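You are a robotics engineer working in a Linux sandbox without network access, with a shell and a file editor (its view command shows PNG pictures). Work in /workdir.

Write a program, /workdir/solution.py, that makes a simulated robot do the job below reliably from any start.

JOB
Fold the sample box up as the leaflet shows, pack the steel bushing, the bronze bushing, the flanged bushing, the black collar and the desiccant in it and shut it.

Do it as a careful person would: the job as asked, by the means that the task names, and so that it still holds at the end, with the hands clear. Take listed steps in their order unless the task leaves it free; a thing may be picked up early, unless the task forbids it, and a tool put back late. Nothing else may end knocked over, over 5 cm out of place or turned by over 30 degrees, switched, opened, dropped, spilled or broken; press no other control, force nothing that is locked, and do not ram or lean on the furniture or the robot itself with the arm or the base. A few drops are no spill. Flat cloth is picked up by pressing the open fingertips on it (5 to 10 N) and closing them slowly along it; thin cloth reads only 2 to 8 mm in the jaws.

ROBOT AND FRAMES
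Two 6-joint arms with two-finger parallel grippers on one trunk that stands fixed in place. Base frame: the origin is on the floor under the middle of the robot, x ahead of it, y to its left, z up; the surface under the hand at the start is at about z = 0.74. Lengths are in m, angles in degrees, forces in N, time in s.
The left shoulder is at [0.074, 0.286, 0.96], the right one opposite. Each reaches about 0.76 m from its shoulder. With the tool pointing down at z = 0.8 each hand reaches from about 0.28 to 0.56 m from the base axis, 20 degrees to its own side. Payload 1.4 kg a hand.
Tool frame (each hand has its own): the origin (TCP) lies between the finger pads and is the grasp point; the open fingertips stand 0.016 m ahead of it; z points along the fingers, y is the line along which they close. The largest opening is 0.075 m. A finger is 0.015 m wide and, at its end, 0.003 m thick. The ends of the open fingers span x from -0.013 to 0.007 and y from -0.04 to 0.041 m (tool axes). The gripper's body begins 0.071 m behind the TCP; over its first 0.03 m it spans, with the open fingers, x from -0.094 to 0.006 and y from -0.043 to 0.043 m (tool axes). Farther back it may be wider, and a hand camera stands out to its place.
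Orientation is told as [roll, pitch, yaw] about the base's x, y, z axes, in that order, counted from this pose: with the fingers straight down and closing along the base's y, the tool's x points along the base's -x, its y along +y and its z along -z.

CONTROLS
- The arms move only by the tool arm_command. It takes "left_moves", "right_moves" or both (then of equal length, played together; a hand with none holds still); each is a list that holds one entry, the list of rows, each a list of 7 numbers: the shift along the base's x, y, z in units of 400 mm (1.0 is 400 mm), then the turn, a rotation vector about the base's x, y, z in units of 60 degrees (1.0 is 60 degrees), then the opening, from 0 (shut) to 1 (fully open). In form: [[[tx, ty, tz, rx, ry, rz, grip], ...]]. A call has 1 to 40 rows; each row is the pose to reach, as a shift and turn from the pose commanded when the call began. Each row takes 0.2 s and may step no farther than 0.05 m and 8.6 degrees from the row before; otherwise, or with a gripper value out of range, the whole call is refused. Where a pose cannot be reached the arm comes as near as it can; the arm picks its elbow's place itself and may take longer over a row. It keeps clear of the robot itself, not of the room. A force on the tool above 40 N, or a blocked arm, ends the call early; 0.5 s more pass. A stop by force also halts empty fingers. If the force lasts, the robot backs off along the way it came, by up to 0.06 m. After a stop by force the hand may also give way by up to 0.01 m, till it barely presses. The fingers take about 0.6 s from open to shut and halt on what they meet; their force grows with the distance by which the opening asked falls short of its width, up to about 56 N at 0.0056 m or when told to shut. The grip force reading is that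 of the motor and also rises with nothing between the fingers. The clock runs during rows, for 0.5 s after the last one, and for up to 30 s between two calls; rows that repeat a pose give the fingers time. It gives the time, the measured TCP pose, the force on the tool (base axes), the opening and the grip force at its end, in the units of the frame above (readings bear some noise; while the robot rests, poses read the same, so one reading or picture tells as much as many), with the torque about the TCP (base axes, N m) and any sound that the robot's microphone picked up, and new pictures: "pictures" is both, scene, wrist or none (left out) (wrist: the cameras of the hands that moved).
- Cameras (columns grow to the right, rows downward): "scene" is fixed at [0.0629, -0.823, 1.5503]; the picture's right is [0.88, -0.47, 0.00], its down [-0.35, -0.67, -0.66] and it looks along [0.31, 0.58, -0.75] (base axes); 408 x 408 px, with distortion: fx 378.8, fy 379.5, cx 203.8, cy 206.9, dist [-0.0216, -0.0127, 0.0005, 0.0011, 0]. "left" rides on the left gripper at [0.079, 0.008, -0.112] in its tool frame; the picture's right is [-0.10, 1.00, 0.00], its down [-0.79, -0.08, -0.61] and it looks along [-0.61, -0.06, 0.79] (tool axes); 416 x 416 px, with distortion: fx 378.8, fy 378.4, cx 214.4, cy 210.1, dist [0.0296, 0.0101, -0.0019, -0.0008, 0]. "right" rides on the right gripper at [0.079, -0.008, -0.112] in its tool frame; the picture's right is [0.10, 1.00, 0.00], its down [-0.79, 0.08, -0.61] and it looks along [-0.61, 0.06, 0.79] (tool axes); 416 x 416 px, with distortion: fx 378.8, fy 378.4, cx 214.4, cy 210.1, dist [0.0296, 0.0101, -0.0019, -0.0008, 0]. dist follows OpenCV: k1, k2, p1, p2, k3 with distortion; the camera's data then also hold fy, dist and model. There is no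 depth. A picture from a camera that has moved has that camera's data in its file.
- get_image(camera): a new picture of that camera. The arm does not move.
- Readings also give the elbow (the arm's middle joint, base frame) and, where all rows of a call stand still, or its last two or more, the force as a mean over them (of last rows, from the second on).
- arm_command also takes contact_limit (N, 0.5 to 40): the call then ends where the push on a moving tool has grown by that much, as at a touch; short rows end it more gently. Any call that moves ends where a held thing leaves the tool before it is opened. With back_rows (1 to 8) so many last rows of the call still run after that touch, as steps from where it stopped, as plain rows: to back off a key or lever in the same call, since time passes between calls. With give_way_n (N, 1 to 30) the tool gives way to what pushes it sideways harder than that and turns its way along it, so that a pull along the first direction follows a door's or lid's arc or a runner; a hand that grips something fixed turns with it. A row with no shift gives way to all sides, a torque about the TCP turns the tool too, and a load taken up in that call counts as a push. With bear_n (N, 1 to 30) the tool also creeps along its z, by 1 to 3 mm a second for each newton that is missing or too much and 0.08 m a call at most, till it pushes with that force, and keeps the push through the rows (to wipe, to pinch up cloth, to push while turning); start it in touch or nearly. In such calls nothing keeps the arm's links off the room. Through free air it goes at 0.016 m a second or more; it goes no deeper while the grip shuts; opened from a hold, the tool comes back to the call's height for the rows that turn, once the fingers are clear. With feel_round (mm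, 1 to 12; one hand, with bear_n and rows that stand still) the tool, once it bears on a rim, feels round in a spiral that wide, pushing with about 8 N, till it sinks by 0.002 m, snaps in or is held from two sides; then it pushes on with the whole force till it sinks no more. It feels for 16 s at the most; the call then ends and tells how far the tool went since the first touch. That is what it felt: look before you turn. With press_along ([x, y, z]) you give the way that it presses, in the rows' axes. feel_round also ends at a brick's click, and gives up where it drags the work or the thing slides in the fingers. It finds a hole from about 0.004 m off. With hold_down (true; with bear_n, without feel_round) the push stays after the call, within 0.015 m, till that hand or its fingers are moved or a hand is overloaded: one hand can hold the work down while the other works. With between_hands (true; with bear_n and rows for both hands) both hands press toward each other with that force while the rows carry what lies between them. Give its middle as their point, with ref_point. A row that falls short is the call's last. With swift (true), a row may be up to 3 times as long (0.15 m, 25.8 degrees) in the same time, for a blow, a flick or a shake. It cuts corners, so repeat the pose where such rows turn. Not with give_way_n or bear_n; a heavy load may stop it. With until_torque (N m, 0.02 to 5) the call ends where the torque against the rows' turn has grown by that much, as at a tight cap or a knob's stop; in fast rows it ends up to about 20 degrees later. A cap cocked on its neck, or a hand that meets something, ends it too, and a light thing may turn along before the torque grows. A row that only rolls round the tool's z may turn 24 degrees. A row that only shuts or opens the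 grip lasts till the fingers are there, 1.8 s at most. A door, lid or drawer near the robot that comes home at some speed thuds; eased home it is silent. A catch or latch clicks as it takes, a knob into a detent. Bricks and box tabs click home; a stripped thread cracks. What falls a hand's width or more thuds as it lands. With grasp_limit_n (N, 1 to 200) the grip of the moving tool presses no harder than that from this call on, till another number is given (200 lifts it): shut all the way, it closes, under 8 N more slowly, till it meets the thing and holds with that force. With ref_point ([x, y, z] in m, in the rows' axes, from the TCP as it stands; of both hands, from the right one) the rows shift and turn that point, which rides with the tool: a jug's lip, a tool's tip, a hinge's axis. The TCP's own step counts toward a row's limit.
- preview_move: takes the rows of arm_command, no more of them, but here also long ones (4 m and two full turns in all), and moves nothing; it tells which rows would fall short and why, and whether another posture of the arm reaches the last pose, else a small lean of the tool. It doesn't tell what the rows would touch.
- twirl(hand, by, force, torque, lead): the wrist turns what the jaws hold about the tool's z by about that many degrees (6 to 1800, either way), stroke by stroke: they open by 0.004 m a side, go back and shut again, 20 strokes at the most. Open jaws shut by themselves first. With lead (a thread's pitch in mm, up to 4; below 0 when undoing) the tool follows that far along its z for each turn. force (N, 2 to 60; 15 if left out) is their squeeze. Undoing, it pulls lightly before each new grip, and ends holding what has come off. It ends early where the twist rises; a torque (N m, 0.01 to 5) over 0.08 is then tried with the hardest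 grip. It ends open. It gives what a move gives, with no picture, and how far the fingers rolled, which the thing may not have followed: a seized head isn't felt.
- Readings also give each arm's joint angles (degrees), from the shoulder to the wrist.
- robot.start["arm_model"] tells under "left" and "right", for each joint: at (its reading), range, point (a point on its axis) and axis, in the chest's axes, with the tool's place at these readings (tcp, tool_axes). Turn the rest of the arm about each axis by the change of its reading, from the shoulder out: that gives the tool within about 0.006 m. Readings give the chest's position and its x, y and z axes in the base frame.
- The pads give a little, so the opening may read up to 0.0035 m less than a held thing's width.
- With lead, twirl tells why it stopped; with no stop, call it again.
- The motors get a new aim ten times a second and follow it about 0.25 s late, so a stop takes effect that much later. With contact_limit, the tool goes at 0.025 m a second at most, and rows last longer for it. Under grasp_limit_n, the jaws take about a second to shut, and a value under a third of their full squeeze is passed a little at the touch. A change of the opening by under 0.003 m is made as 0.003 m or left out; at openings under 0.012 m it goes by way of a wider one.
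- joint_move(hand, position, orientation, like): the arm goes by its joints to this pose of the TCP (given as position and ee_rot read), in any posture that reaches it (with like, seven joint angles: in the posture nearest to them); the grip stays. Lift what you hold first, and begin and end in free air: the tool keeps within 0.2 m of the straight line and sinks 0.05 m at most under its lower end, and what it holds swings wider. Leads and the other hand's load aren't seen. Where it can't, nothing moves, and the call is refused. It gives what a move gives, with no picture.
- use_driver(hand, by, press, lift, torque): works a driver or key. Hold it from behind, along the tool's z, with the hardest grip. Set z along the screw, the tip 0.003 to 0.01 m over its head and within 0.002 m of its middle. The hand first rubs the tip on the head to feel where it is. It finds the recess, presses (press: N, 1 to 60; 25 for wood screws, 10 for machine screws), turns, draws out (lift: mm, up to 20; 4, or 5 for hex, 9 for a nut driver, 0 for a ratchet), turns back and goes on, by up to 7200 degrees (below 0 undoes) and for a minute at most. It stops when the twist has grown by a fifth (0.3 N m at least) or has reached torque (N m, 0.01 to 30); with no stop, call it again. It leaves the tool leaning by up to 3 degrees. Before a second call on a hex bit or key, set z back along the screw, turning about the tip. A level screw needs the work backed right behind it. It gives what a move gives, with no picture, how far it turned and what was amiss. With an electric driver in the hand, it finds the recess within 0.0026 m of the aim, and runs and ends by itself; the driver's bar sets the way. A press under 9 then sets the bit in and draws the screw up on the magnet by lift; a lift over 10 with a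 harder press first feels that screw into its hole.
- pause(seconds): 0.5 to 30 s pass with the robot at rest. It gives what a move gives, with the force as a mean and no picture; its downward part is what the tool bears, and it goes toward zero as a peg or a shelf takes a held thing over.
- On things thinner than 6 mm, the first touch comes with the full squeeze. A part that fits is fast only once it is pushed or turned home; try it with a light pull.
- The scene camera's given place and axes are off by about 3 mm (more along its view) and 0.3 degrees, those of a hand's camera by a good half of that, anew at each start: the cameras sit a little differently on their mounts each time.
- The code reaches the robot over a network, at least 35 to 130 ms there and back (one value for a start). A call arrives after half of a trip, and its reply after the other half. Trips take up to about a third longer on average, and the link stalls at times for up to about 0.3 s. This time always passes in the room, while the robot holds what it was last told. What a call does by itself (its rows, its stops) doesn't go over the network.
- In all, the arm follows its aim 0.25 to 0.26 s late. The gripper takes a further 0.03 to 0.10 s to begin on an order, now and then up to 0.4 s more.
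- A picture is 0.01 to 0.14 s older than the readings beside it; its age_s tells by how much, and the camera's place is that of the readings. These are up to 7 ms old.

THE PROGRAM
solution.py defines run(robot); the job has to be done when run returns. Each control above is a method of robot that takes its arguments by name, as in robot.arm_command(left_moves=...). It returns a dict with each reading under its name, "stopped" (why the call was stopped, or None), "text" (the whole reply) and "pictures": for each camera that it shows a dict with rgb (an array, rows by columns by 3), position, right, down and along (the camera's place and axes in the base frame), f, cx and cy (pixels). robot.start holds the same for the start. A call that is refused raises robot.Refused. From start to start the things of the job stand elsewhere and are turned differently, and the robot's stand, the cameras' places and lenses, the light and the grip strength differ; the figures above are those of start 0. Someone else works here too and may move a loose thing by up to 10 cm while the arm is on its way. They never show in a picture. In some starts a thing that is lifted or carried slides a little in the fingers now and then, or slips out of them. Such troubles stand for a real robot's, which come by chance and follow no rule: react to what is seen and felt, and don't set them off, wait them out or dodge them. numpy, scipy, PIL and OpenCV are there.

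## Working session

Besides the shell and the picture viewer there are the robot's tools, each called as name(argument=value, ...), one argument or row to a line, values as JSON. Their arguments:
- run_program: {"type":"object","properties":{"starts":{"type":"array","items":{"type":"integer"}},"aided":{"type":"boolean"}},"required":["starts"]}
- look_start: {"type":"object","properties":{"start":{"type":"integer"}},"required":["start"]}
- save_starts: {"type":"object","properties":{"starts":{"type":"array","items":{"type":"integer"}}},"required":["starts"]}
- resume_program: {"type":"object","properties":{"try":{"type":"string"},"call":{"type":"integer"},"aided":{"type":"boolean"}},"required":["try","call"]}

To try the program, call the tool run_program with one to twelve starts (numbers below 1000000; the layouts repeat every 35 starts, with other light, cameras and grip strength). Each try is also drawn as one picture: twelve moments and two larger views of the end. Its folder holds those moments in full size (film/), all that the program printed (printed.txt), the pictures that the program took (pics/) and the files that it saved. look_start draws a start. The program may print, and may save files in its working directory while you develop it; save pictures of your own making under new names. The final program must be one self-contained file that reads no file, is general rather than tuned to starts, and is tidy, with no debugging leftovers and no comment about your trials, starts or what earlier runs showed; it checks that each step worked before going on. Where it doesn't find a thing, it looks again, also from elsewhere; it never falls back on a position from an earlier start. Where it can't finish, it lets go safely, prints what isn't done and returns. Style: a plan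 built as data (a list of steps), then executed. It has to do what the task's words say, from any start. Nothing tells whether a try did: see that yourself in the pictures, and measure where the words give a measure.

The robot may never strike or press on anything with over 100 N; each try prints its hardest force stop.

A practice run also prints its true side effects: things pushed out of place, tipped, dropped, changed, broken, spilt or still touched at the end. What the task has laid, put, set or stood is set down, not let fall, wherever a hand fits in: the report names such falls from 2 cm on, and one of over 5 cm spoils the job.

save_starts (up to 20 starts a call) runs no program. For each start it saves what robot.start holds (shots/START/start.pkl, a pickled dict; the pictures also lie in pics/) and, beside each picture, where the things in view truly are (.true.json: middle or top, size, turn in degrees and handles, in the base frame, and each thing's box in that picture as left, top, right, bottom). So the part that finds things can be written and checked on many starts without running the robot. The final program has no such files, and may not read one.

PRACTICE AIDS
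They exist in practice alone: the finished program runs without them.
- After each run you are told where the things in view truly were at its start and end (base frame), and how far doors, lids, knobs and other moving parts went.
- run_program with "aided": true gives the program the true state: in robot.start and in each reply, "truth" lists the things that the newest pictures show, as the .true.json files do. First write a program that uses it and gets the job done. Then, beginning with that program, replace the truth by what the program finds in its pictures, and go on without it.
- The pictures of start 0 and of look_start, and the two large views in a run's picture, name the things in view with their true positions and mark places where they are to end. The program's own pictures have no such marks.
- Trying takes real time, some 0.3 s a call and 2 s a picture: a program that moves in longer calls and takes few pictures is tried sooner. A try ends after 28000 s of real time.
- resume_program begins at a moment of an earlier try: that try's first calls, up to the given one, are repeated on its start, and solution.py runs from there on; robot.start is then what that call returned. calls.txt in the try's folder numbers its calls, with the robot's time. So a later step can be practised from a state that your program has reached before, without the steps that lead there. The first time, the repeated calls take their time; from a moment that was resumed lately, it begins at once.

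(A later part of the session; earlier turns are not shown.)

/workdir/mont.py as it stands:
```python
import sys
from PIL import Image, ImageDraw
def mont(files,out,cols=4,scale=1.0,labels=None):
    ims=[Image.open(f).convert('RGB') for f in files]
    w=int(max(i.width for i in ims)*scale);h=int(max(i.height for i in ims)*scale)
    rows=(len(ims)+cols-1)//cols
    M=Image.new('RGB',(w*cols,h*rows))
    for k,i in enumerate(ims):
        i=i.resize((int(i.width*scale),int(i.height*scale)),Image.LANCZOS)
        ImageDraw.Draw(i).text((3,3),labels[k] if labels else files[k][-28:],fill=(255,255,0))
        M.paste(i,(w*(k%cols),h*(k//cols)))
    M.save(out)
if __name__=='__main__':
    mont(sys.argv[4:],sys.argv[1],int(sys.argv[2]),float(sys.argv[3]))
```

```bash
cd /workdir && cat mk.sh && wc -l *.py && cat p0_head.py p1_arm.py
```

```text
cat p0_head.py p1_arm.py p2_box.py dev.py p4_job.py $1 > solution.py; echo 'run=guard(run)' >> solution.py
   16 an1.py
   22 an2.py
   40 an3.py
   18 an4.py
   13 an5.py
   20 camutil.py
   24 dev.py
   13 e1.py
   19 exp1.py
   10 exp2.py
   18 exp3.py
   10 exp4.py
   32 kin.py
   56 lib0.py
   14 mont.py
  117 motion.py
   37 p0_head.py
  198 p1_arm.py
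   58 p2_box.py
  210 p4_job.py
   84 pre.py
  541 solution.py
   20 t1.py
   29 t2.py
   15 t3.py
   26 t4.py
   19 t5.py
   16 truthutil.py
   82 vis0.py
 1777 total
import numpy as np
import cv2
from scipy.spatial.transform import Rotation as Rot

X, Y, Z = np.eye(3)
MM = 0.001
TABLE = 0.74
DOWN = np.diag([-1., 1, -1])
TIP = np.array([0, 0, 0.016])
OPEN = 75.


class Trouble(Exception):
    """A step cannot go on."""


class Stopped(Trouble):
    """The robot ended a move early."""


def cos(deg): return np.cos(np.radians(deg))
def sin(deg): return np.sin(np.radians(deg))
def unit(v): return np.asarray(v, float) / np.linalg.norm(v)
def angle_of(x, y): return np.degrees(np.arctan2(y, x))
def rotvec(R): return Rot.from_matrix(R).as_rotvec()
def from_rpy(rpy): return Rot.from_euler('xyz', rpy, degrees=True).as_matrix() @ DOWN
def to_rpy(R): return Rot.from_matrix(R @ DOWN).as_euler('xyz', degrees=True)


def about(a, rad):
    """Rotation about the unit axis a."""
    K = np.array([[0, -a[2], a[1]], [a[2], 0, -a[0]], [-a[1], a[0], 0]])
    return np.eye(3) + np.sin(rad) * K + (1 - np.cos(rad)) * K @ K


def turn(axis, deg): return about(unit(axis), np.radians(deg))


# ---------------------------------------------------------------- arms

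LAG = np.radians([0.3, 1.4, 0.9, 1.0, 0.9, 0.85])      # friction keeps a joint this far behind its aim
PLAY = np.radians([0.27, 0.06, 0, 0.2, 0.15, 0.3])     # backlash between motor and link
STIFF = np.array([80, 80, 80, 10, 10, 10.])            # N m per radian
MAX_LEAD = 0.09                                        # m; an aim much farther ahead counts as a blocked arm
HULL = MM * np.array([(x, y, z) for x in (-94, 6) for y in (-43, 43) for z in (-87, -117)]
                     + [(x, y, z) for x in (70, 115) for y in (-25, 25) for z in (-110, -160)])


class Arm:
    """Kinematics of one arm. Poses are those of the point between the fingertips."""
    JOINTS = [0, 1, 3, 4, 5, 6]

    def __init__(self, start, hand):
        model, chest = start['arm_model'][hand], np.array(start['chest position'])
        pick = lambda key: np.array(model[key])[self.JOINTS]
        self.hand = hand
        self.zero, self.range = np.radians(pick('at')), np.radians(pick('range'))
        self.points = pick('point') + chest
        self.axes = np.array([unit(a) for a in pick('axis')])
        self.tcp = np.array(model['tcp']) + chest
        self.tool = Rot.from_matrix(np.array(model['tool_axes']).T).as_matrix()
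        self.offset = np.zeros(6)
        self.q, self.side = self.zero.copy(), np.zeros(6)
        self.read(start)
        self.grip = self.width
        self.forget(self.q)

    def forget(self, aim):
        self.aim, self.goal, self.push, self.push_at = aim.copy(), None, np.zeros(3), 0.

    def chain(self, q):
        """TCP, tool axes, and each joint's point and axis."""
        R, t, points, axes = np.eye(3), np.zeros(3), [], []
        for p, a, d in zip(self.points, self.axes, q - self.zero):
            points.append(R @ p + t)
            axes.append(R @ a)
            Q = about(a, d)
            t, R = t + R @ (p - Q @ p), R @ Q
        return R @ self.tcp + t, R @ self.tool, np.array(points), np.array(axes)

    def solve(self, tcp, R, q):
        """Joint angles near q for a TCP pose, and what is left of the error."""
        for _ in range(40):
            p, Q, points, axes = self.chain(q)
            e = np.r_[tcp - p, 0.2 * rotvec(R @ Q.T)]
            if np.linalg.norm(e) < 1e-5:
                break
            J = np.vstack([np.cross(axes, p - points).T, 0.2 * axes.T])
            d = np.linalg.solve(J.T @ J + 1e-5 * np.eye(6), J.T @ e)
            q = np.clip(q + d * min(1, 0.4 / np.abs(d).max()), *self.range.T)
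        return q, np.linalg.norm(e)

    def read(self, reply):
        get = lambda key: reply[f'{self.hand}_{key}']
        q = self.solve(np.array(get('position')), from_rpy(get('ee_rot')),
                       np.radians(np.array(get('joint angles'))[self.JOINTS]))[0]
        self.side = np.clip(self.side + (q - self.q) / np.radians(0.3), -1, 1)
        self.q, self.width, self.force = q, get('grip_width') / MM, np.array(get('contact_force'))

    def bias(self, q):
        """True minus read joint angles: the offsets and the wrist's sag under its own weight."""
        p, R, P, A = self.chain(q)
        moment = np.cross(6.9 * (p + R @ [-0.04, 0, -0.10] - P[3]) + 3.9 * (P[5] - P[3]) + 2.2 * (P[4] - P[3]), -Z)
        return self.offset + np.radians(1.0) * (A[3] @ moment) * np.eye(6)[3]

    def true_q(self):
        return self.q + self.bias(self.q) - PLAY * self.side

    def pose(self):
        p, R = self.chain(self.true_q())[:2]
        return p + R @ TIP, R

    def seed(self, p):
        """An elbow-up posture facing p."""
        d = p - self.points[0]
        return np.radians([angle_of(*d[:2]) * self.axes[0][2], 50, 70, 60, 90, 0])

    def reach(self, poses):
        """How many of the poses the arm can pass through, clear of its limits, its mount and the table."""
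        q = self.seed(poses[0]['p'])
        for n, w in enumerate(poses):
            q, miss = self.solve(w['p'] - w['R'] @ TIP, w['R'], q)
            read = q - self.offset
            margin = np.minimum(read - self.range[:, 0], self.range[:, 1] - read).min()
            wrist = np.linalg.norm((self.chain(q)[2][3] - self.points[0])[:2])
            low = (w['p'] + HULL @ w['R'].T)[:, 2].min()
            if miss > MM or margin < np.radians(4) or q[2] < np.radians(12) or wrist < 0.215 or low < TABLE + 0.008:
                return n
        return len(poses)

    def plan(self, way, step, twist):
        """Joint aims for way points. The aims lead by the friction lag and by the give that yields the push asked for."""
        p, R = self.goal or self.pose()
        grip, push, at = self.grip, self.push, self.push_at
        q = self.solve(p - R @ TIP, R, self.true_q())[0]
        read, side, rows = q - self.bias(q), self.side.copy(), []
        for w in way:
            p1, R1, grip1 = np.array(w.get('p', p), float), w.get('R', R), w.get('grip', grip)
            push1, at1 = np.array(w.get('push', push), float), w.get('at', at)
            d = rotvec(R1 @ R.T)
            n = int(np.ceil(max(w.get('rows', 1), np.linalg.norm(p1 - p) / step, np.degrees(np.linalg.norm(d)) / twist)))
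            for f in np.arange(1, n + 1) / n:
                pk, Rk = p + (p1 - p) * f, Rot.from_rotvec(d * f).as_matrix() @ R
                q, miss = self.solve(pk - Rk @ TIP, Rk, q)
                if miss > 2 * MM:
                    raise Trouble(f'the {self.hand} arm does not reach {pk.round(3)}')
                last, read = read, q - self.bias(q)
                side = np.clip(side + (read - last) / np.radians(0.1), -1, 1)
                points, axes = self.chain(q)[2:]
                torque = np.cross(axes, pk + Rk[:, 1] * (at + (at1 - at) * f) * MM - points) @ (push + (push1 - push) * f)
                give = torque / STIFF
                give /= max(1, np.linalg.norm(give @ np.cross(axes, pk - Rk @ TIP - points)) / MAX_LEAD)
                rows.append((read + (LAG + PLAY) * side + give, grip + (grip1 - grip) * f if w.get('ramp') else grip1))
            p, R, grip, push, at = p1, R1, grip1, push1, at1
        self.goal, self.push, self.push_at, self.wanted = (p, R), push, at, read
        return rows

    def trim(self):
        """An aim that takes out what is left between the wanted and the read joint angles."""
        e, lead = self.wanted + PLAY * self.side - self.q, self.aim - self.q
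        nudge = np.where(lead * e > 0, self.aim + e, self.q + e + LAG * np.sign(e))
        return [(np.where(np.abs(e) > np.radians(0.12), nudge, self.q + 0.5 * lead), self.grip)]


class Hand:
    """Moves one arm of the robot through way points: dicts of p, R, grip (mm), push (N), at (mm along the jaws), rows."""

    def __init__(self, job, name):
        self.job, self.robot, self.name = job, job.robot, name
        self.arm = Arm(job.robot.start, name)

    def send(self, rows, **options):
        arm, fine, q0 = self.arm, [], self.arm.aim
        for q, grip in rows:
            q = np.clip(q, arm.range[:, 0] + 0.01, arm.range[:, 1] - 0.01)
            (p0, R0), (p1, R1) = arm.chain(q0)[:2], arm.chain(q)[:2]
            n = int(max(np.linalg.norm(p1 - p0) / 0.045, np.degrees(np.linalg.norm(rotvec(R1 @ R0.T))) / 8)) + 1
            fine += [(q0 + (q - q0) * k / n, grip) for k in range(1, n + 1)]
            q0 = q
        for i in range(0, len(fine), 40):
            p0, R0 = arm.chain(arm.aim)[:2]
            moves = []
            for q, grip in fine[i:i + 40]:
                p, R = arm.chain(q)[:2]
                moves.append([*((p - p0) / 0.4).tolist(), *(np.degrees(rotvec(R @ R0.T)) / 60).tolist(),
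                              float(np.clip(grip / OPEN, 0, 1))])
            arm.aim, arm.grip = q, grip
            reply = self.job.take(self.robot.arm_command(**{self.name + '_moves': [moves]}, **options))
            cut = reply['stopped'] or next((reply[k] for k in reply if 'reach' in k), None)
            if cut:
                arm.forget(arm.q)
                raise Stopped(cut)

    def move(self, *way, settle=0, step=0.03, twist=6, **options):
        self.send(self.arm.plan(way, step, twist), **options)
        for _ in range(settle):
            self.send(self.arm.trim())

    def anchor(self):
        """Makes the commanded pose known again, by a small absolute move."""
        arm = self.arm
        p, R = arm.chain(arm.q)[:2]
        p = p + 5 * MM * Z
        self.job.take(self.robot.joint_move(hand=self.name, position=p.tolist(), orientation=to_rpy(R).tolist()))
        arm.forget(arm.solve(p, R, arm.q)[0])

    def travel(self, w, height=0.085, settle=0):
        """Goes to a way point by the joints, with the fingertips at least so high on the way."""
        arm = self.arm
        p, R = arm.goal or arm.pose()
        if p[2] < TABLE + height - 0.003:
            self.move(dict(p=[p[0], p[1], TABLE + height], push=[0, 0, 0]))
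        over = np.array([*w['p'][:2], max(w['p'][2], TABLE + height)])
        q0, (q1, miss) = arm.true_q(), arm.solve(over - w['R'] @ TIP, w['R'], arm.seed(over))
        if miss > 2 * MM:
            raise Trouble(f'the {self.name} arm does not reach {over.round(3)}')
        way = []
        for f in np.linspace(0, 1, int(np.abs(q1 - q0).max() / 0.25) + 2)[1:]:
            p, R = arm.chain(q0 + (q1 - q0) * f)[:2]
            p = p + R @ TIP
            way.append(dict(p=[p[0], p[1], max(p[2], TABLE + height)], R=R, grip=w.get('grip', arm.grip)))
        self.move(*way, w, step=0.04, twist=7.5, settle=settle)

    def jaws(self, width, force=None):
        """Opens or shuts the fingers where the hand stands, till they rest."""
        options = dict(grasp_limit_n=force) if force else {}
        for _ in range(4):
            before = self.arm.width
            self.send([(self.arm.aim, width)], **options)
            if abs(self.arm.width - before) < 1.5 or abs(self.arm.width - width) < 3.5:
                break

    def wait(self, seconds):
        self.job.take(self.robot.pause(seconds=seconds))
```

```bash
cd /workdir && cat p2_box.py dev.py p4_job.py e1.py
```

```text
# ---------------------------------------------------------------- the box

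CARD = 3.


def whole(half):
    return half + [(-x, y) for x, y in half[::-1]]


# name: parent, a point of the hinge, the way out from it, outline; in mm on the flat blank, +y toward the front wall
PANELS = {
    'base': (None, None, None, whole([(96.5, -81.6), (96.5, 81.6)])),
    'front': ('base', (0, 81.6), (0, 1), whole([(96.5, 81.6), (96.5, 128.6)])),
    'top': ('front', (0, 128.6), (0, 1), whole([(94, 128.6), (94, 135.4)])),
    'inner': ('top', (0, 135.4), (0, 1),
              whole([(94, 135.4), (91.5, 181.5), (71, 181.5), (68, 185), (38, 185), (35, 181.5)])),
    'back': ('base', (0, -81.6), (0, -1), whole([(96.5, -128.8), (96.5, -81.6)])),
    'lid': ('back', (0, -128.8), (0, -1), whole([(91.9, -281.5), (91.9, -128.8)])),
    'flap': ('lid', (0, -281.5), (0, -1), whole([(75, -320), (88, -281.5)])),
}
for _side, _s in (('near', -1), ('far', 1)):
    for _name, _parent, _hinge, _out, _outline in (
            ('side', 'base', (96.5, 0), (1, 0), [(96.5, -78.2), (143.8, -78.2), (143.8, 78.2), (96.5, 78.2)]),
            ('front ear', _side + ' side', (120.5, 78.2), (0, 1), [(99, 78.2), (142, 78.2), (142, 118), (131, 136.5), (99, 136.5)]),
            ('back ear', _side + ' side', (120.5, -78.2), (0, -1), [(99, -131.5), (131, -131.5), (142, -114), (142, -78.2), (99, -78.2)]),
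            ('wing', 'lid', (91.9, -219), (1, 0), [(91.9, -275), (130, -259), (130, -179), (122, -161), (110, -146), (91.9, -134)])):
        PANELS[f'{_side} {_name}'] = (_parent, (_s * _hinge[0], _hinge[1]), (_s * _out[0], _out[1]),
                                      [(_s * x, y) for x, y in _outline[::_s]])
HINGES = [name for name in PANELS if name != 'base']


class Box:
    """Where the box lies and how far each hinge is folded (degrees)."""

    def __init__(self):
        self.origin, self.yaw = np.array([0, 0, TABLE]), 0.
        self.angle = dict.fromkeys(HINGES, 0.)

    @property
    def R(self):
        return turn(Z, self.yaw)

    def at(self, *p):
        """A point given in mm in the box's axes."""
        return self.origin + self.R @ np.ravel(p) * MM

    def frames(self, **angles):
        """For each panel, the turn and shift that take points of the flat blank (m) to the room."""
        out = {'base': (self.R, self.origin)}
        for name in HINGES:
            parent, hinge, way, _ = PANELS[name]
            R, t = out[parent]
            h = np.array([*hinge, CARD / 2]) * MM
            Q = turn(np.cross([*way, 0], Z), angles.get(name.replace(' ', '_'), self.angle[name]))
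            out[name] = (R @ Q, t + R @ (h - Q @ h))
        return out


np.set_printoptions(precision=1,suppress=True,linewidth=200)
TN={'right side':'near side','left side':'far side','right front ear':'near front ear','left front ear':'far front ear','right back ear':'near back ear','left back ear':'far back ear','front wall':'front','wall top':'top','inner wall':'inner','back wall':'back','lid':'lid','right lid wing':'near wing','left lid wing':'far wing','lid flap':'flap'}
SHORT={'near side':'ns','far side':'fs','near front ear':'nfe','far front ear':'ffe','near back ear':'nbe','far back ear':'fbe','front':'fr','top':'top','inner':'in','back':'bk','lid':'lid','near wing':'nw','far wing':'fw','flap':'fl'}
CAL={18:{'left':[0.1,0.59,-1.28,1.05,0.35,1.37],'right':[-1.06,0.85,-1.47,2.03,-0.98,2.88]},12:{'left':[-0.85,1.38,-1.34,1.77,-0.36,-0.48],'right':[0.73,0.64,-0.98,1.36,3.39,0.41]}}
def truth_into(box,things):
    d={x['name']:x for x in things or []}; seen=[]
    for k,v in TN.items():
        if 'sample box '+k in d: box.angle[v]=d['sample box '+k]['now']; seen.append(v)
    if 'sample box' not in d: return seen
    box.tilt=d['sample box']['tilt']; A=[[0,0]];B=[d['sample box']['centre'][:2]]
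    for k,v in {'back wall':[0,-.0816],'front wall':[0,.0816],'right side':[-.0965,0],'left side':[.0965,0]}.items():
        if 'sample box '+k in d: A.append(v);B.append(d['sample box '+k]['pivot'][:2])
    A=np.array(A)@[1,1j];B=np.array(B)@[1,1j]
    r=np.sum((B-B.mean())*np.conj(A-A.mean())) if len(A)>2 else np.exp(1j*np.radians(d['sample box']['yaw']-180))
    r/=abs(r); t=B.mean()-r*A.mean(); box.origin=np.array([t.real,t.imag,TABLE]); box.yaw=np.degrees(np.angle(r))
    return seen
def state(box,names=None):
    return '|%.0f %.0f %.1f %d| '%(*box.origin[:2]*1000,box.yaw,getattr(box,'tilt',0))+' '.join('%s=%.0f'%(SHORT[k],box.angle[k]) for k in (names or HINGES) if names or abs(box.angle[k])>1.5)
MODEL18={'left': {'at': [5.15, 19.1, 0.0, 88.44, 72.14, 90.6, 4.79], 'range': [[-148.0, 173.0], [-88.0, 118.0], [0.0, 0.0], [2.0, 175.0], [-88.0, 88.0], [2.0, 178.0], [-118.0, 118.0]], 'point': [[0.06, 0.3, -0.0409], [0.0799, 0.2982, 0.0], [0.0799, 0.2982, 0.0], [0.1659, 0.2904, 0.2495], [0.4166, 0.2678, 0.2328], [0.4564, 0.2643, 0.1591], [0.4173, 0.2682, 0.1235]], 'axis': [[0.0, 0.0, -1.0], [0.0898, 0.996, 0.0], [0.0, 0.0, 0.0], [0.0898, 0.996, 0.0], [0.0898, 0.996, 0.0], [0.996, -0.0898, 0.0056], [-0.0065, -0.0099, 0.9999]], 'slides': [False, False, False, False, False, False, False], 'tcp': [0.3741, 0.2697, -0.0077], 'tool_axes': [[-1.0, 0.0063, -0.0065], [0.0063, 0.9999, 0.0099], [0.0065, 0.0099, -0.9999]]}, 'right': {'at': [49.08, 26.02, 0.0, 78.51, 74.96, 89.89, 48.35], 'range': [[-148.0, 173.0], [-88.0, 118.0], [0.0, 0.0], [2.0, 175.0], [-88.0, 88.0], [2.0, 178.0], [-118.0, 118.0]], 'point': [[0.06, -0.3, -0.0409], [0.0731, -0.2849, 0.0], [0.0731, -0.2849, 0.0], [0.1489, -0.1974, 0.2372], [0.3141, -0.0068, 0.2339], [0.3404, 0.0236, 0.1602], [0.3147, -0.006, 0.1246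]], 'axis': [[0.0, 0.0, 1.0], [-0.7557, 0.6549, 0.0], [0.0, 0.0, 0.0], [-0.7557, 0.6549, 0.0], [-0.7557, 0.6549, 0.0], [-0.6549, -0.7556, -0.009], [0.0044, 0.0081, -1.0]], 'slides': [False, False, False, False, False, False, False], 'tcp': [0.2713, -0.0055, -0.0066], 'tool_axes': [[-0.9999, -0.0128, -0.0045], [-0.0128, 0.9999, 0.0081], [0.0044, 0.0081, -1.0]]}}
def tips(c):
    a=c.hand.arm; p,R=a.pose(); o=c.box.at(c.hinge); B=c.box.R; out=B@c.out
    f=lambda s:((p+R[:,1]*s*c.camera*a.width/2000-o)@out*1000,(p+R[:,1]*s*c.camera*a.width/2000-o)[2]*1000)
    return 'th%.1f w%.1f g%.0f f1(%.1f %.1f) f2(%.1f %.1f) roll%.1f box%.0f'%(c.angle,a.width,c.job.last['right_grasp_force'],*f(1),*f(-1),np.degrees(np.arcsin(R[:,2]@out)),(o-c.origin)@out*1000)

class Job:
    def __init__(self, robot, cal=18):
        self.robot = robot
        if 'arm_model' not in robot.start: robot.start['arm_model']=MODEL18
        self.hands = {h: Hand(self, h) for h in ('left', 'right')}
        self.left, self.right = self.hands.values()
        self.box = Box()
        self.take(robot.start)
        for h in self.hands.values():
            h.arm.offset = np.radians(CAL[cal][h.name])
            h.anchor()

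    def take(self, reply):
        self.last = reply
        for hand in self.hands.values():
            hand.arm.read(reply)
        self.seen = truth_into(self.box, reply.get('truth'))
        for k in reply:
            if 'sound' in k or 'heard' in k: print('!!', k, reply[k])
        return reply

    def look(self, cam='wrist'):
        self.right.send([(self.right.arm.aim, self.right.arm.grip)], pictures=cam)

    def show(self, tag, *names):
        a = self.right.arm
        print(tag, 't%.0f w%.1f' % (self.last['time_s'], a.width), 'F%d,%d,%d' % tuple(a.force), state(self.box, names))


def drag(job, x, y):
    hand, box = job.right, job.box
    for _ in range(5):
        shift, spin = np.array([x, y, TABLE]) - box.origin, -box.yaw
        if abs(shift[0]) < 0.006 and abs(shift[1]) < 0.012 and abs(spin) < 3:
            return
        spot = np.array([-20, -50, CARD])
        p0, p1 = box.at(spot), np.array([x, y, TABLE]) + spot * MM
        p1 = p0 + 1.12 * (p1 - p0)
        R0, R1 = box.R @ DOWN, turn(Z, box.yaw + 1.15 * spin) @ DOWN
        hand.travel(dict(p=p0 + 0.008 * Z, R=R0, grip=OPEN), height=0.05, settle=1)
        hand.move(dict(p=p0), dict(push=-12 * Z, at=0, rows=2), dict(push=-12 * Z + 6 * unit(p1 - p0)), dict(p=p1, R=R1), step=0.012, twist=3)
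        hand.move(dict(push=[0, 0, 0]), dict(p=p1 + 0.07 * Z))
        job.look()
        job.show('drag')


class Crease:
    """Folds up a panel that lies on the table. x runs outward from the hinge, z up, in mm; roll leans the hand inward."""

    def __init__(self, job, names, hinge, out, length):
        self.job, self.hand, self.box = job, job.right, job.box
        self.names, self.length = names, length
        self.hinge, self.out = np.array([*hinge, 0.]), np.array([*out, 0.])
        self.along = np.cross(self.out, Z)
        self.camera, self.pitch, self.shift = 1, 0, np.zeros(3)

    @property
    def angle(self):
        return sum(self.box.angle[n] for n in self.names)

    def fix(self):
        self.origin, self.axes = self.box.at(self.hinge), self.box.R

    def free(self, x, z, roll):
        """The middle between the fingertips at x, z."""
        down = self.out * sin(roll) - Z * cos(roll)
        side = self.along * self.camera
        R = self.axes @ np.array([side, np.cross(down, side), down]).T @ turn(Y, self.pitch)
        return dict(p=self.origin + self.axes @ (self.out * x + Z * (z + 5.5 * abs(sin(self.pitch)))) * MM, R=R, push=[0, 0, 0])

    def planted(self, inset, roll, width, press, up=0):
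        """The inner fingertip presses on the card, inset from the hinge."""
        w = self.free(-inset + width / 2 * cos(roll), CARD + up + width / 2 * sin(roll), roll)
        return dict(w, push=-press * Z, at=self.camera * width / 2)

    def choose(self, poses, pitches):
        best = []
        for self.pitch in pitches:
            for self.camera in (1, -1):
                best.append((self.hand.arm.reach(poses()), -len(best), self.pitch, self.camera))
        n, _, self.pitch, self.camera = max(best)
        return n

    def span(self, angle, inset, roll):
        """The opening at which the outer finger touches the panel's edge."""
        return (self.length * cos(angle) + inset) * cos(roll) + (self.length * sin(angle) - CARD) * sin(roll)

    def prise(self, press=20, squeeze=11, inset=None, angles=(14, 17, 20, 22)):
        hand, L, start = self.hand, self.length, self.angle
        self.fix()
        roll0 = -3
        inset = inset or 68 - self.span(start, 0, roll0)

        def lifted(angle):
            edge = np.array([inset + L * cos(angle), L * sin(angle) - CARD - L * sin(start)])
            w = self.planted(inset, angle_of(*edge), np.linalg.norm(edge), press)
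            return dict(w, push=w['push'] - self.axes @ self.out * press * 0.15)

        if self.choose(lambda: [self.planted(inset, 0, OPEN, 0, 70), lifted(start), lifted(30)], (0, 8, -8, 16, -16)) < 3:
            raise Trouble('no reach')
        wide = self.span(start, inset, roll0) + 7
        hand.travel(dict(self.planted(inset, roll0, wide, 0, 15), grip=wide), settle=2)
        hand.move(dict(self.planted(inset, roll0, wide, 0, 2), rows=3), dict(push=-press * Z, at=self.camera * wide / 4, rows=3))
        hand.move(dict(p=self.planted(inset, roll0, self.span(start, inset, roll0), 0)['p'], grip=L - 5, rows=3),
                  dict(rows=2), grasp_limit_n=squeeze)
        log = '%.0f' % hand.arm.width
        for a in angles:
            hand.move(dict(lifted(start + a), rows=4), dict(rows=12))
            log += ' %.0f/%.0f' % (self.angle, hand.arm.width)
        hand.move(dict(self.planted(inset, 8, OPEN, press), grip=OPEN, ramp=True, rows=5), dict(push=[0, 0, 0], rows=2),
                  self.planted(inset, 0, OPEN, 0, 70))
        self.job.look()
        self.job.show('prise c%d p%d %s' % (self.camera, self.pitch, log), *self.names)

    def bend(self, roll, hold=10, squeeze=40, then=None):
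        hand, L, start = self.hand, self.length, self.angle
        self.fix()
        bite = min(L * 0.45, L * sin(start))
        deep = bite > 12
        radius = L - bite - 2
        top = 90 if deep else 50
        gap = lambda a: min(L, max(0, (bite + CARD * cos(a)) * cos(a) / sin(a)) + CARD * sin(a))
        rise = lambda a: dict(self.free(L * cos(a) - gap(a) / 2, L * sin(a) - bite + 1.5, 0 if a > 30 else -2), push=-(7 if a < 45 else 3) * Z, at=0)
        lean = lambda a: self.free(-radius * sin(a), radius * cos(a), a)
        rolls = np.arange(3, roll + 1, 3) if deep else []
        width = min(OPEN, gap(start) + 24)
        first = dict(rise(start), push=[0, 0, 0])
        n = self.choose(lambda: [dict(rise(start), p=rise(start)['p'] * [1, 1, 0] + (TABLE + 0.085) * Z), rise(start), rise(90)] + [lean(a) for a in rolls], (0, 8, -8, 16, -16)) - 3
        if n < min(8, len(rolls)):
            raise Trouble('no reach')
        first = dict(rise(start), push=[0, 0, 0])
        hand.travel(dict(first, p=first['p'] + (bite + 10) * MM * Z, grip=width), settle=1)
        hand.move(dict(first, rows=3), settle=1)
        hand.move(dict(rise(start), rows=2), dict(grip=0, rows=5), grasp_limit_n=squeeze)
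        log = '%.0f/%.0f' % (self.angle, hand.arm.width)
        for a in np.linspace(start, top, 5)[1:]:
            hand.move(dict(rise(a), rows=3))
            log += ' %.0f/%.0f' % (self.angle, hand.arm.width)
        if deep and then:
            print(log); return then(bite)
        if deep:
            hand.move(*[lean(a) for a in rolls[:n]])
        hand.wait(hold)
        log += ' top %.0f' % self.angle
        if deep:
            hand.move(*[lean(a) for a in rolls[:n][::-2]], lean(-5))
        hand.move(dict(grip=50, push=[0, 0, 0], rows=3), self.free(10, 80, 0))
        self.job.look()
        self.job.show('bend %d c%d p%d %s' % (3 * n, self.camera, self.pitch, log), *self.names)

    def fold(self, roll=54, hold=10):
        for _ in range(5):
            if self.angle > 60:
                break
            if self.length * sin(self.angle) < 3.5:
                self.prise()
            else:
                self.bend(roll, hold)


def guard(f):
    def run(robot):
        try: f(robot)
        except Trouble as e: print('ERR', str(e)[:300])
    return run
def fold_ear(job, side, end, goal=140, hold=10):
    hand, box, name = job.right, job.box, f'{side} {end} ear'
    sx, sy = (-1 if side == 'near' else 1), (1 if end == 'front' else -1)
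    start = box.angle[name]
    def pose(a, up=0):
        R, t = box.frames(**{name.replace(' ', '_'): a, side + '_side': 87})[name]
        cam = unit(R @ Y * [1, 1, 0]) * sx * sy
        return dict(p=R @ np.array([sx * 122, sy * (78.2 + (30 if sx < 0 else 40)), 1.5]) * MM + t + up * MM * Z, R=np.array([cam, np.cross(-Z, cam), -Z]).T)
    way = [pose(a) for a in np.arange(start, goal + 1, 5)]
    way = way[:hand.arm.reach(way)]
    hand.travel(dict(pose(start, 35), grip=40), settle=1)
    hand.move(pose(start), settle=1)
    hand.jaws(0, 25)
    hand.move(*way)
    hand.wait(hold); top = box.angle[name]
    hand.move(*way[:-12:-1])
    hand.move(dict(grip=24, rows=3), dict(p=hand.arm.goal[0] + 0.06 * Z)); job.look(); job.show('ear %d %.0f' % (len(way), top), name, side + ' side')

def shift_box(job, x, y, yaw=0, slack=(0.012, 0.025, 4)):
    hand, box = job.right, job.box
    if abs(box.origin[0] - x) < slack[0] and abs(box.origin[1] - y) < slack[1] and abs(box.yaw - yaw) < slack[2]:
        return
    wall = Crease(job, ['far side'], (96.5, 0), (1, 0), 47.3)
    def poses():
        wall.fix()
        here = [wall.free(26 * cos(wall.angle), z, 0) for z in (62, 26)]
        wall.axes = turn(Z, yaw)
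        wall.origin = np.array([x, y, TABLE]) + wall.axes @ wall.hinge * MM
        return here + [wall.free(0, z, 0) for z in (27, 80)]
    wall.choose(poses, (0, 10, -10))
    over, down, there, up = poses()
    hand.travel(dict(over, grip=36), settle=1)
    hand.move(down)
    hand.jaws(0, 25)
    hand.move(there, step=0.015, twist=3, settle=1)
    hand.jaws(30)
    hand.move(up)
    job.look(); job.show('shift')

def on_inner(box, front, top, inner, bite=21, x=-18):
    R, t = box.frames(front=front, top=top, inner=inner)['inner']
    down, cam = -(R @ Y), -(R @ X)
    return dict(p=R @ np.array([x, 181.5 - bite, 1.5]) * MM + t, R=np.array([cam, np.cross(down, cam), down]).T, push=[0, 0, 0])

def run(robot):
    job=Job(robot); job.look('both'); hand=job.right; box=job.box
    c=Crease(job,['top','inner'],(-18,132),(0,1),49.5)
    def then(bite):
        b0=Box(); b0.origin,b0.yaw=box.origin.copy(),box.yaw; F=('front','top','inner')
        def go(a,b,hold):
            hand.move(*[on_inner(b0,*(np.array(a)+(np.array(b)-a)*f),bite=bite) for f in np.linspace(0,1,12)[1:]],pictures='both'); job.show('at %s'%(b,),*F)
            if hold: hand.wait(hold); job.show('held',*F)
        go((0,45,45),(10,67,67),0); go((10,67,67),(40,52,52),10); go((40,52,52),(8,68,68),10); go((8,68,68),(16,37,37),0)
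        hand.move(dict(grip=40,rows=3),dict(p=hand.arm.goal[0]+0.05*Z)); job.look('both'); job.show('up',*F)
    for k in range(3):
        if c.angle>60: break
        c.bend(54,then=then)
```

```bash
cd /workdir && ls; ls runs | tail -8; ls runs/037_start18 runs/037_start18/pics | tail -30; tail -5 runs/037_start18/calls.txt; ls start0/pics
```

```text
an1.py
an2.py
an3.py
an4.py
an5.py
camutil.py
dev.py
e1.py
exp1.py
exp2.py
exp3.py
exp4.py
kin.py
lib0.py
mk.sh
mont.py
motion.py
old
p0_head.py
p1_arm.py
p2_box.py
p4_job.py
pics
pre.py
runs
shots
solution.py
start0
t1.py
t2.py
t3.py
t4.py
t5.py
truthutil.py
v
vis0.py
030_start18
031_start18
032_start18
033_start18
034_start18
035_start18
036_start18
037_start18
274_right.json
274_right.png
274_scene.json
274_scene.png
277_right.json
277_right.png
277_scene.json
277_scene.png
290_right.json
290_right.png
301_right.json
301_right.png
301_scene.json
301_scene.png
302_right.json
302_right.png
302_scene.json
302_scene.png
304_right.json
304_right.png
304_scene.json
304_scene.png
306_right.json
306_right.png
306_scene.json
306_scene.png
308_right.json
308_right.png
308_scene.json
308_scene.png
256 548.8 s arm_command
257 559.4 s pause
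258 562.2 s arm_command
259 563.8 s arm_command
260 564.5 s arm_command
000_left.json
000_left.png
000_right.json
000_right.png
000_scene.json
000_scene.png
```

View /workdir/start0/pics/000_scene.png

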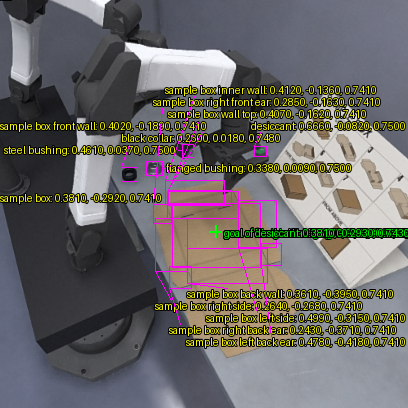

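```bash
cd /workdir && cat runs/037_start18/printed.txt | tail -12; python3 mont.py v/m.png 2 1.5 runs/037_start18/pics/308_scene.png runs/037_start18/pics/308_right.png runs/037_start18/pics/302_scene.png runs/037_start18/pics/302_right.png; ls runs/037_start18
```

```text
bend 0 c-1 p0 25/23 33/17 38/14 43/12 58/8 top 64 t516 w49.9 F0,0,0 |410 -283 8.0 0| top=0 in=28
84/2 86/2 85/2 83/2 83/2
at (10, 67, 67) t533 w2.3 F-4,1,2 |420 -307 10.2 3| fr=8 top=7 in=121
at (40, 52, 52) t536 w2.3 F0,0,-2 |422 -314 10.4 8| fr=8 top=9 in=118
held t546 w2.3 F0,0,-2 |423 -315 10.3 9| fr=8 top=8 in=118
at (8, 68, 68) t549 w2.3 F0,0,1 |419 -307 9.5 3| fr=8 top=8 in=124
held t559 w2.3 F0,-1,1 |418 -306 9.6 3| fr=8 top=8 in=124
at (16, 37, 37) t562 w2.3 F-3,-1,1 |414 -292 8.9 6| fr=3 top=2 in=79
up t564 w40.2 F0,0,-2 |412 -295 8.3 0| fr=1 top=1 in=74
calls.txt
film
film.png
pics
printed.txt
solution.py
```

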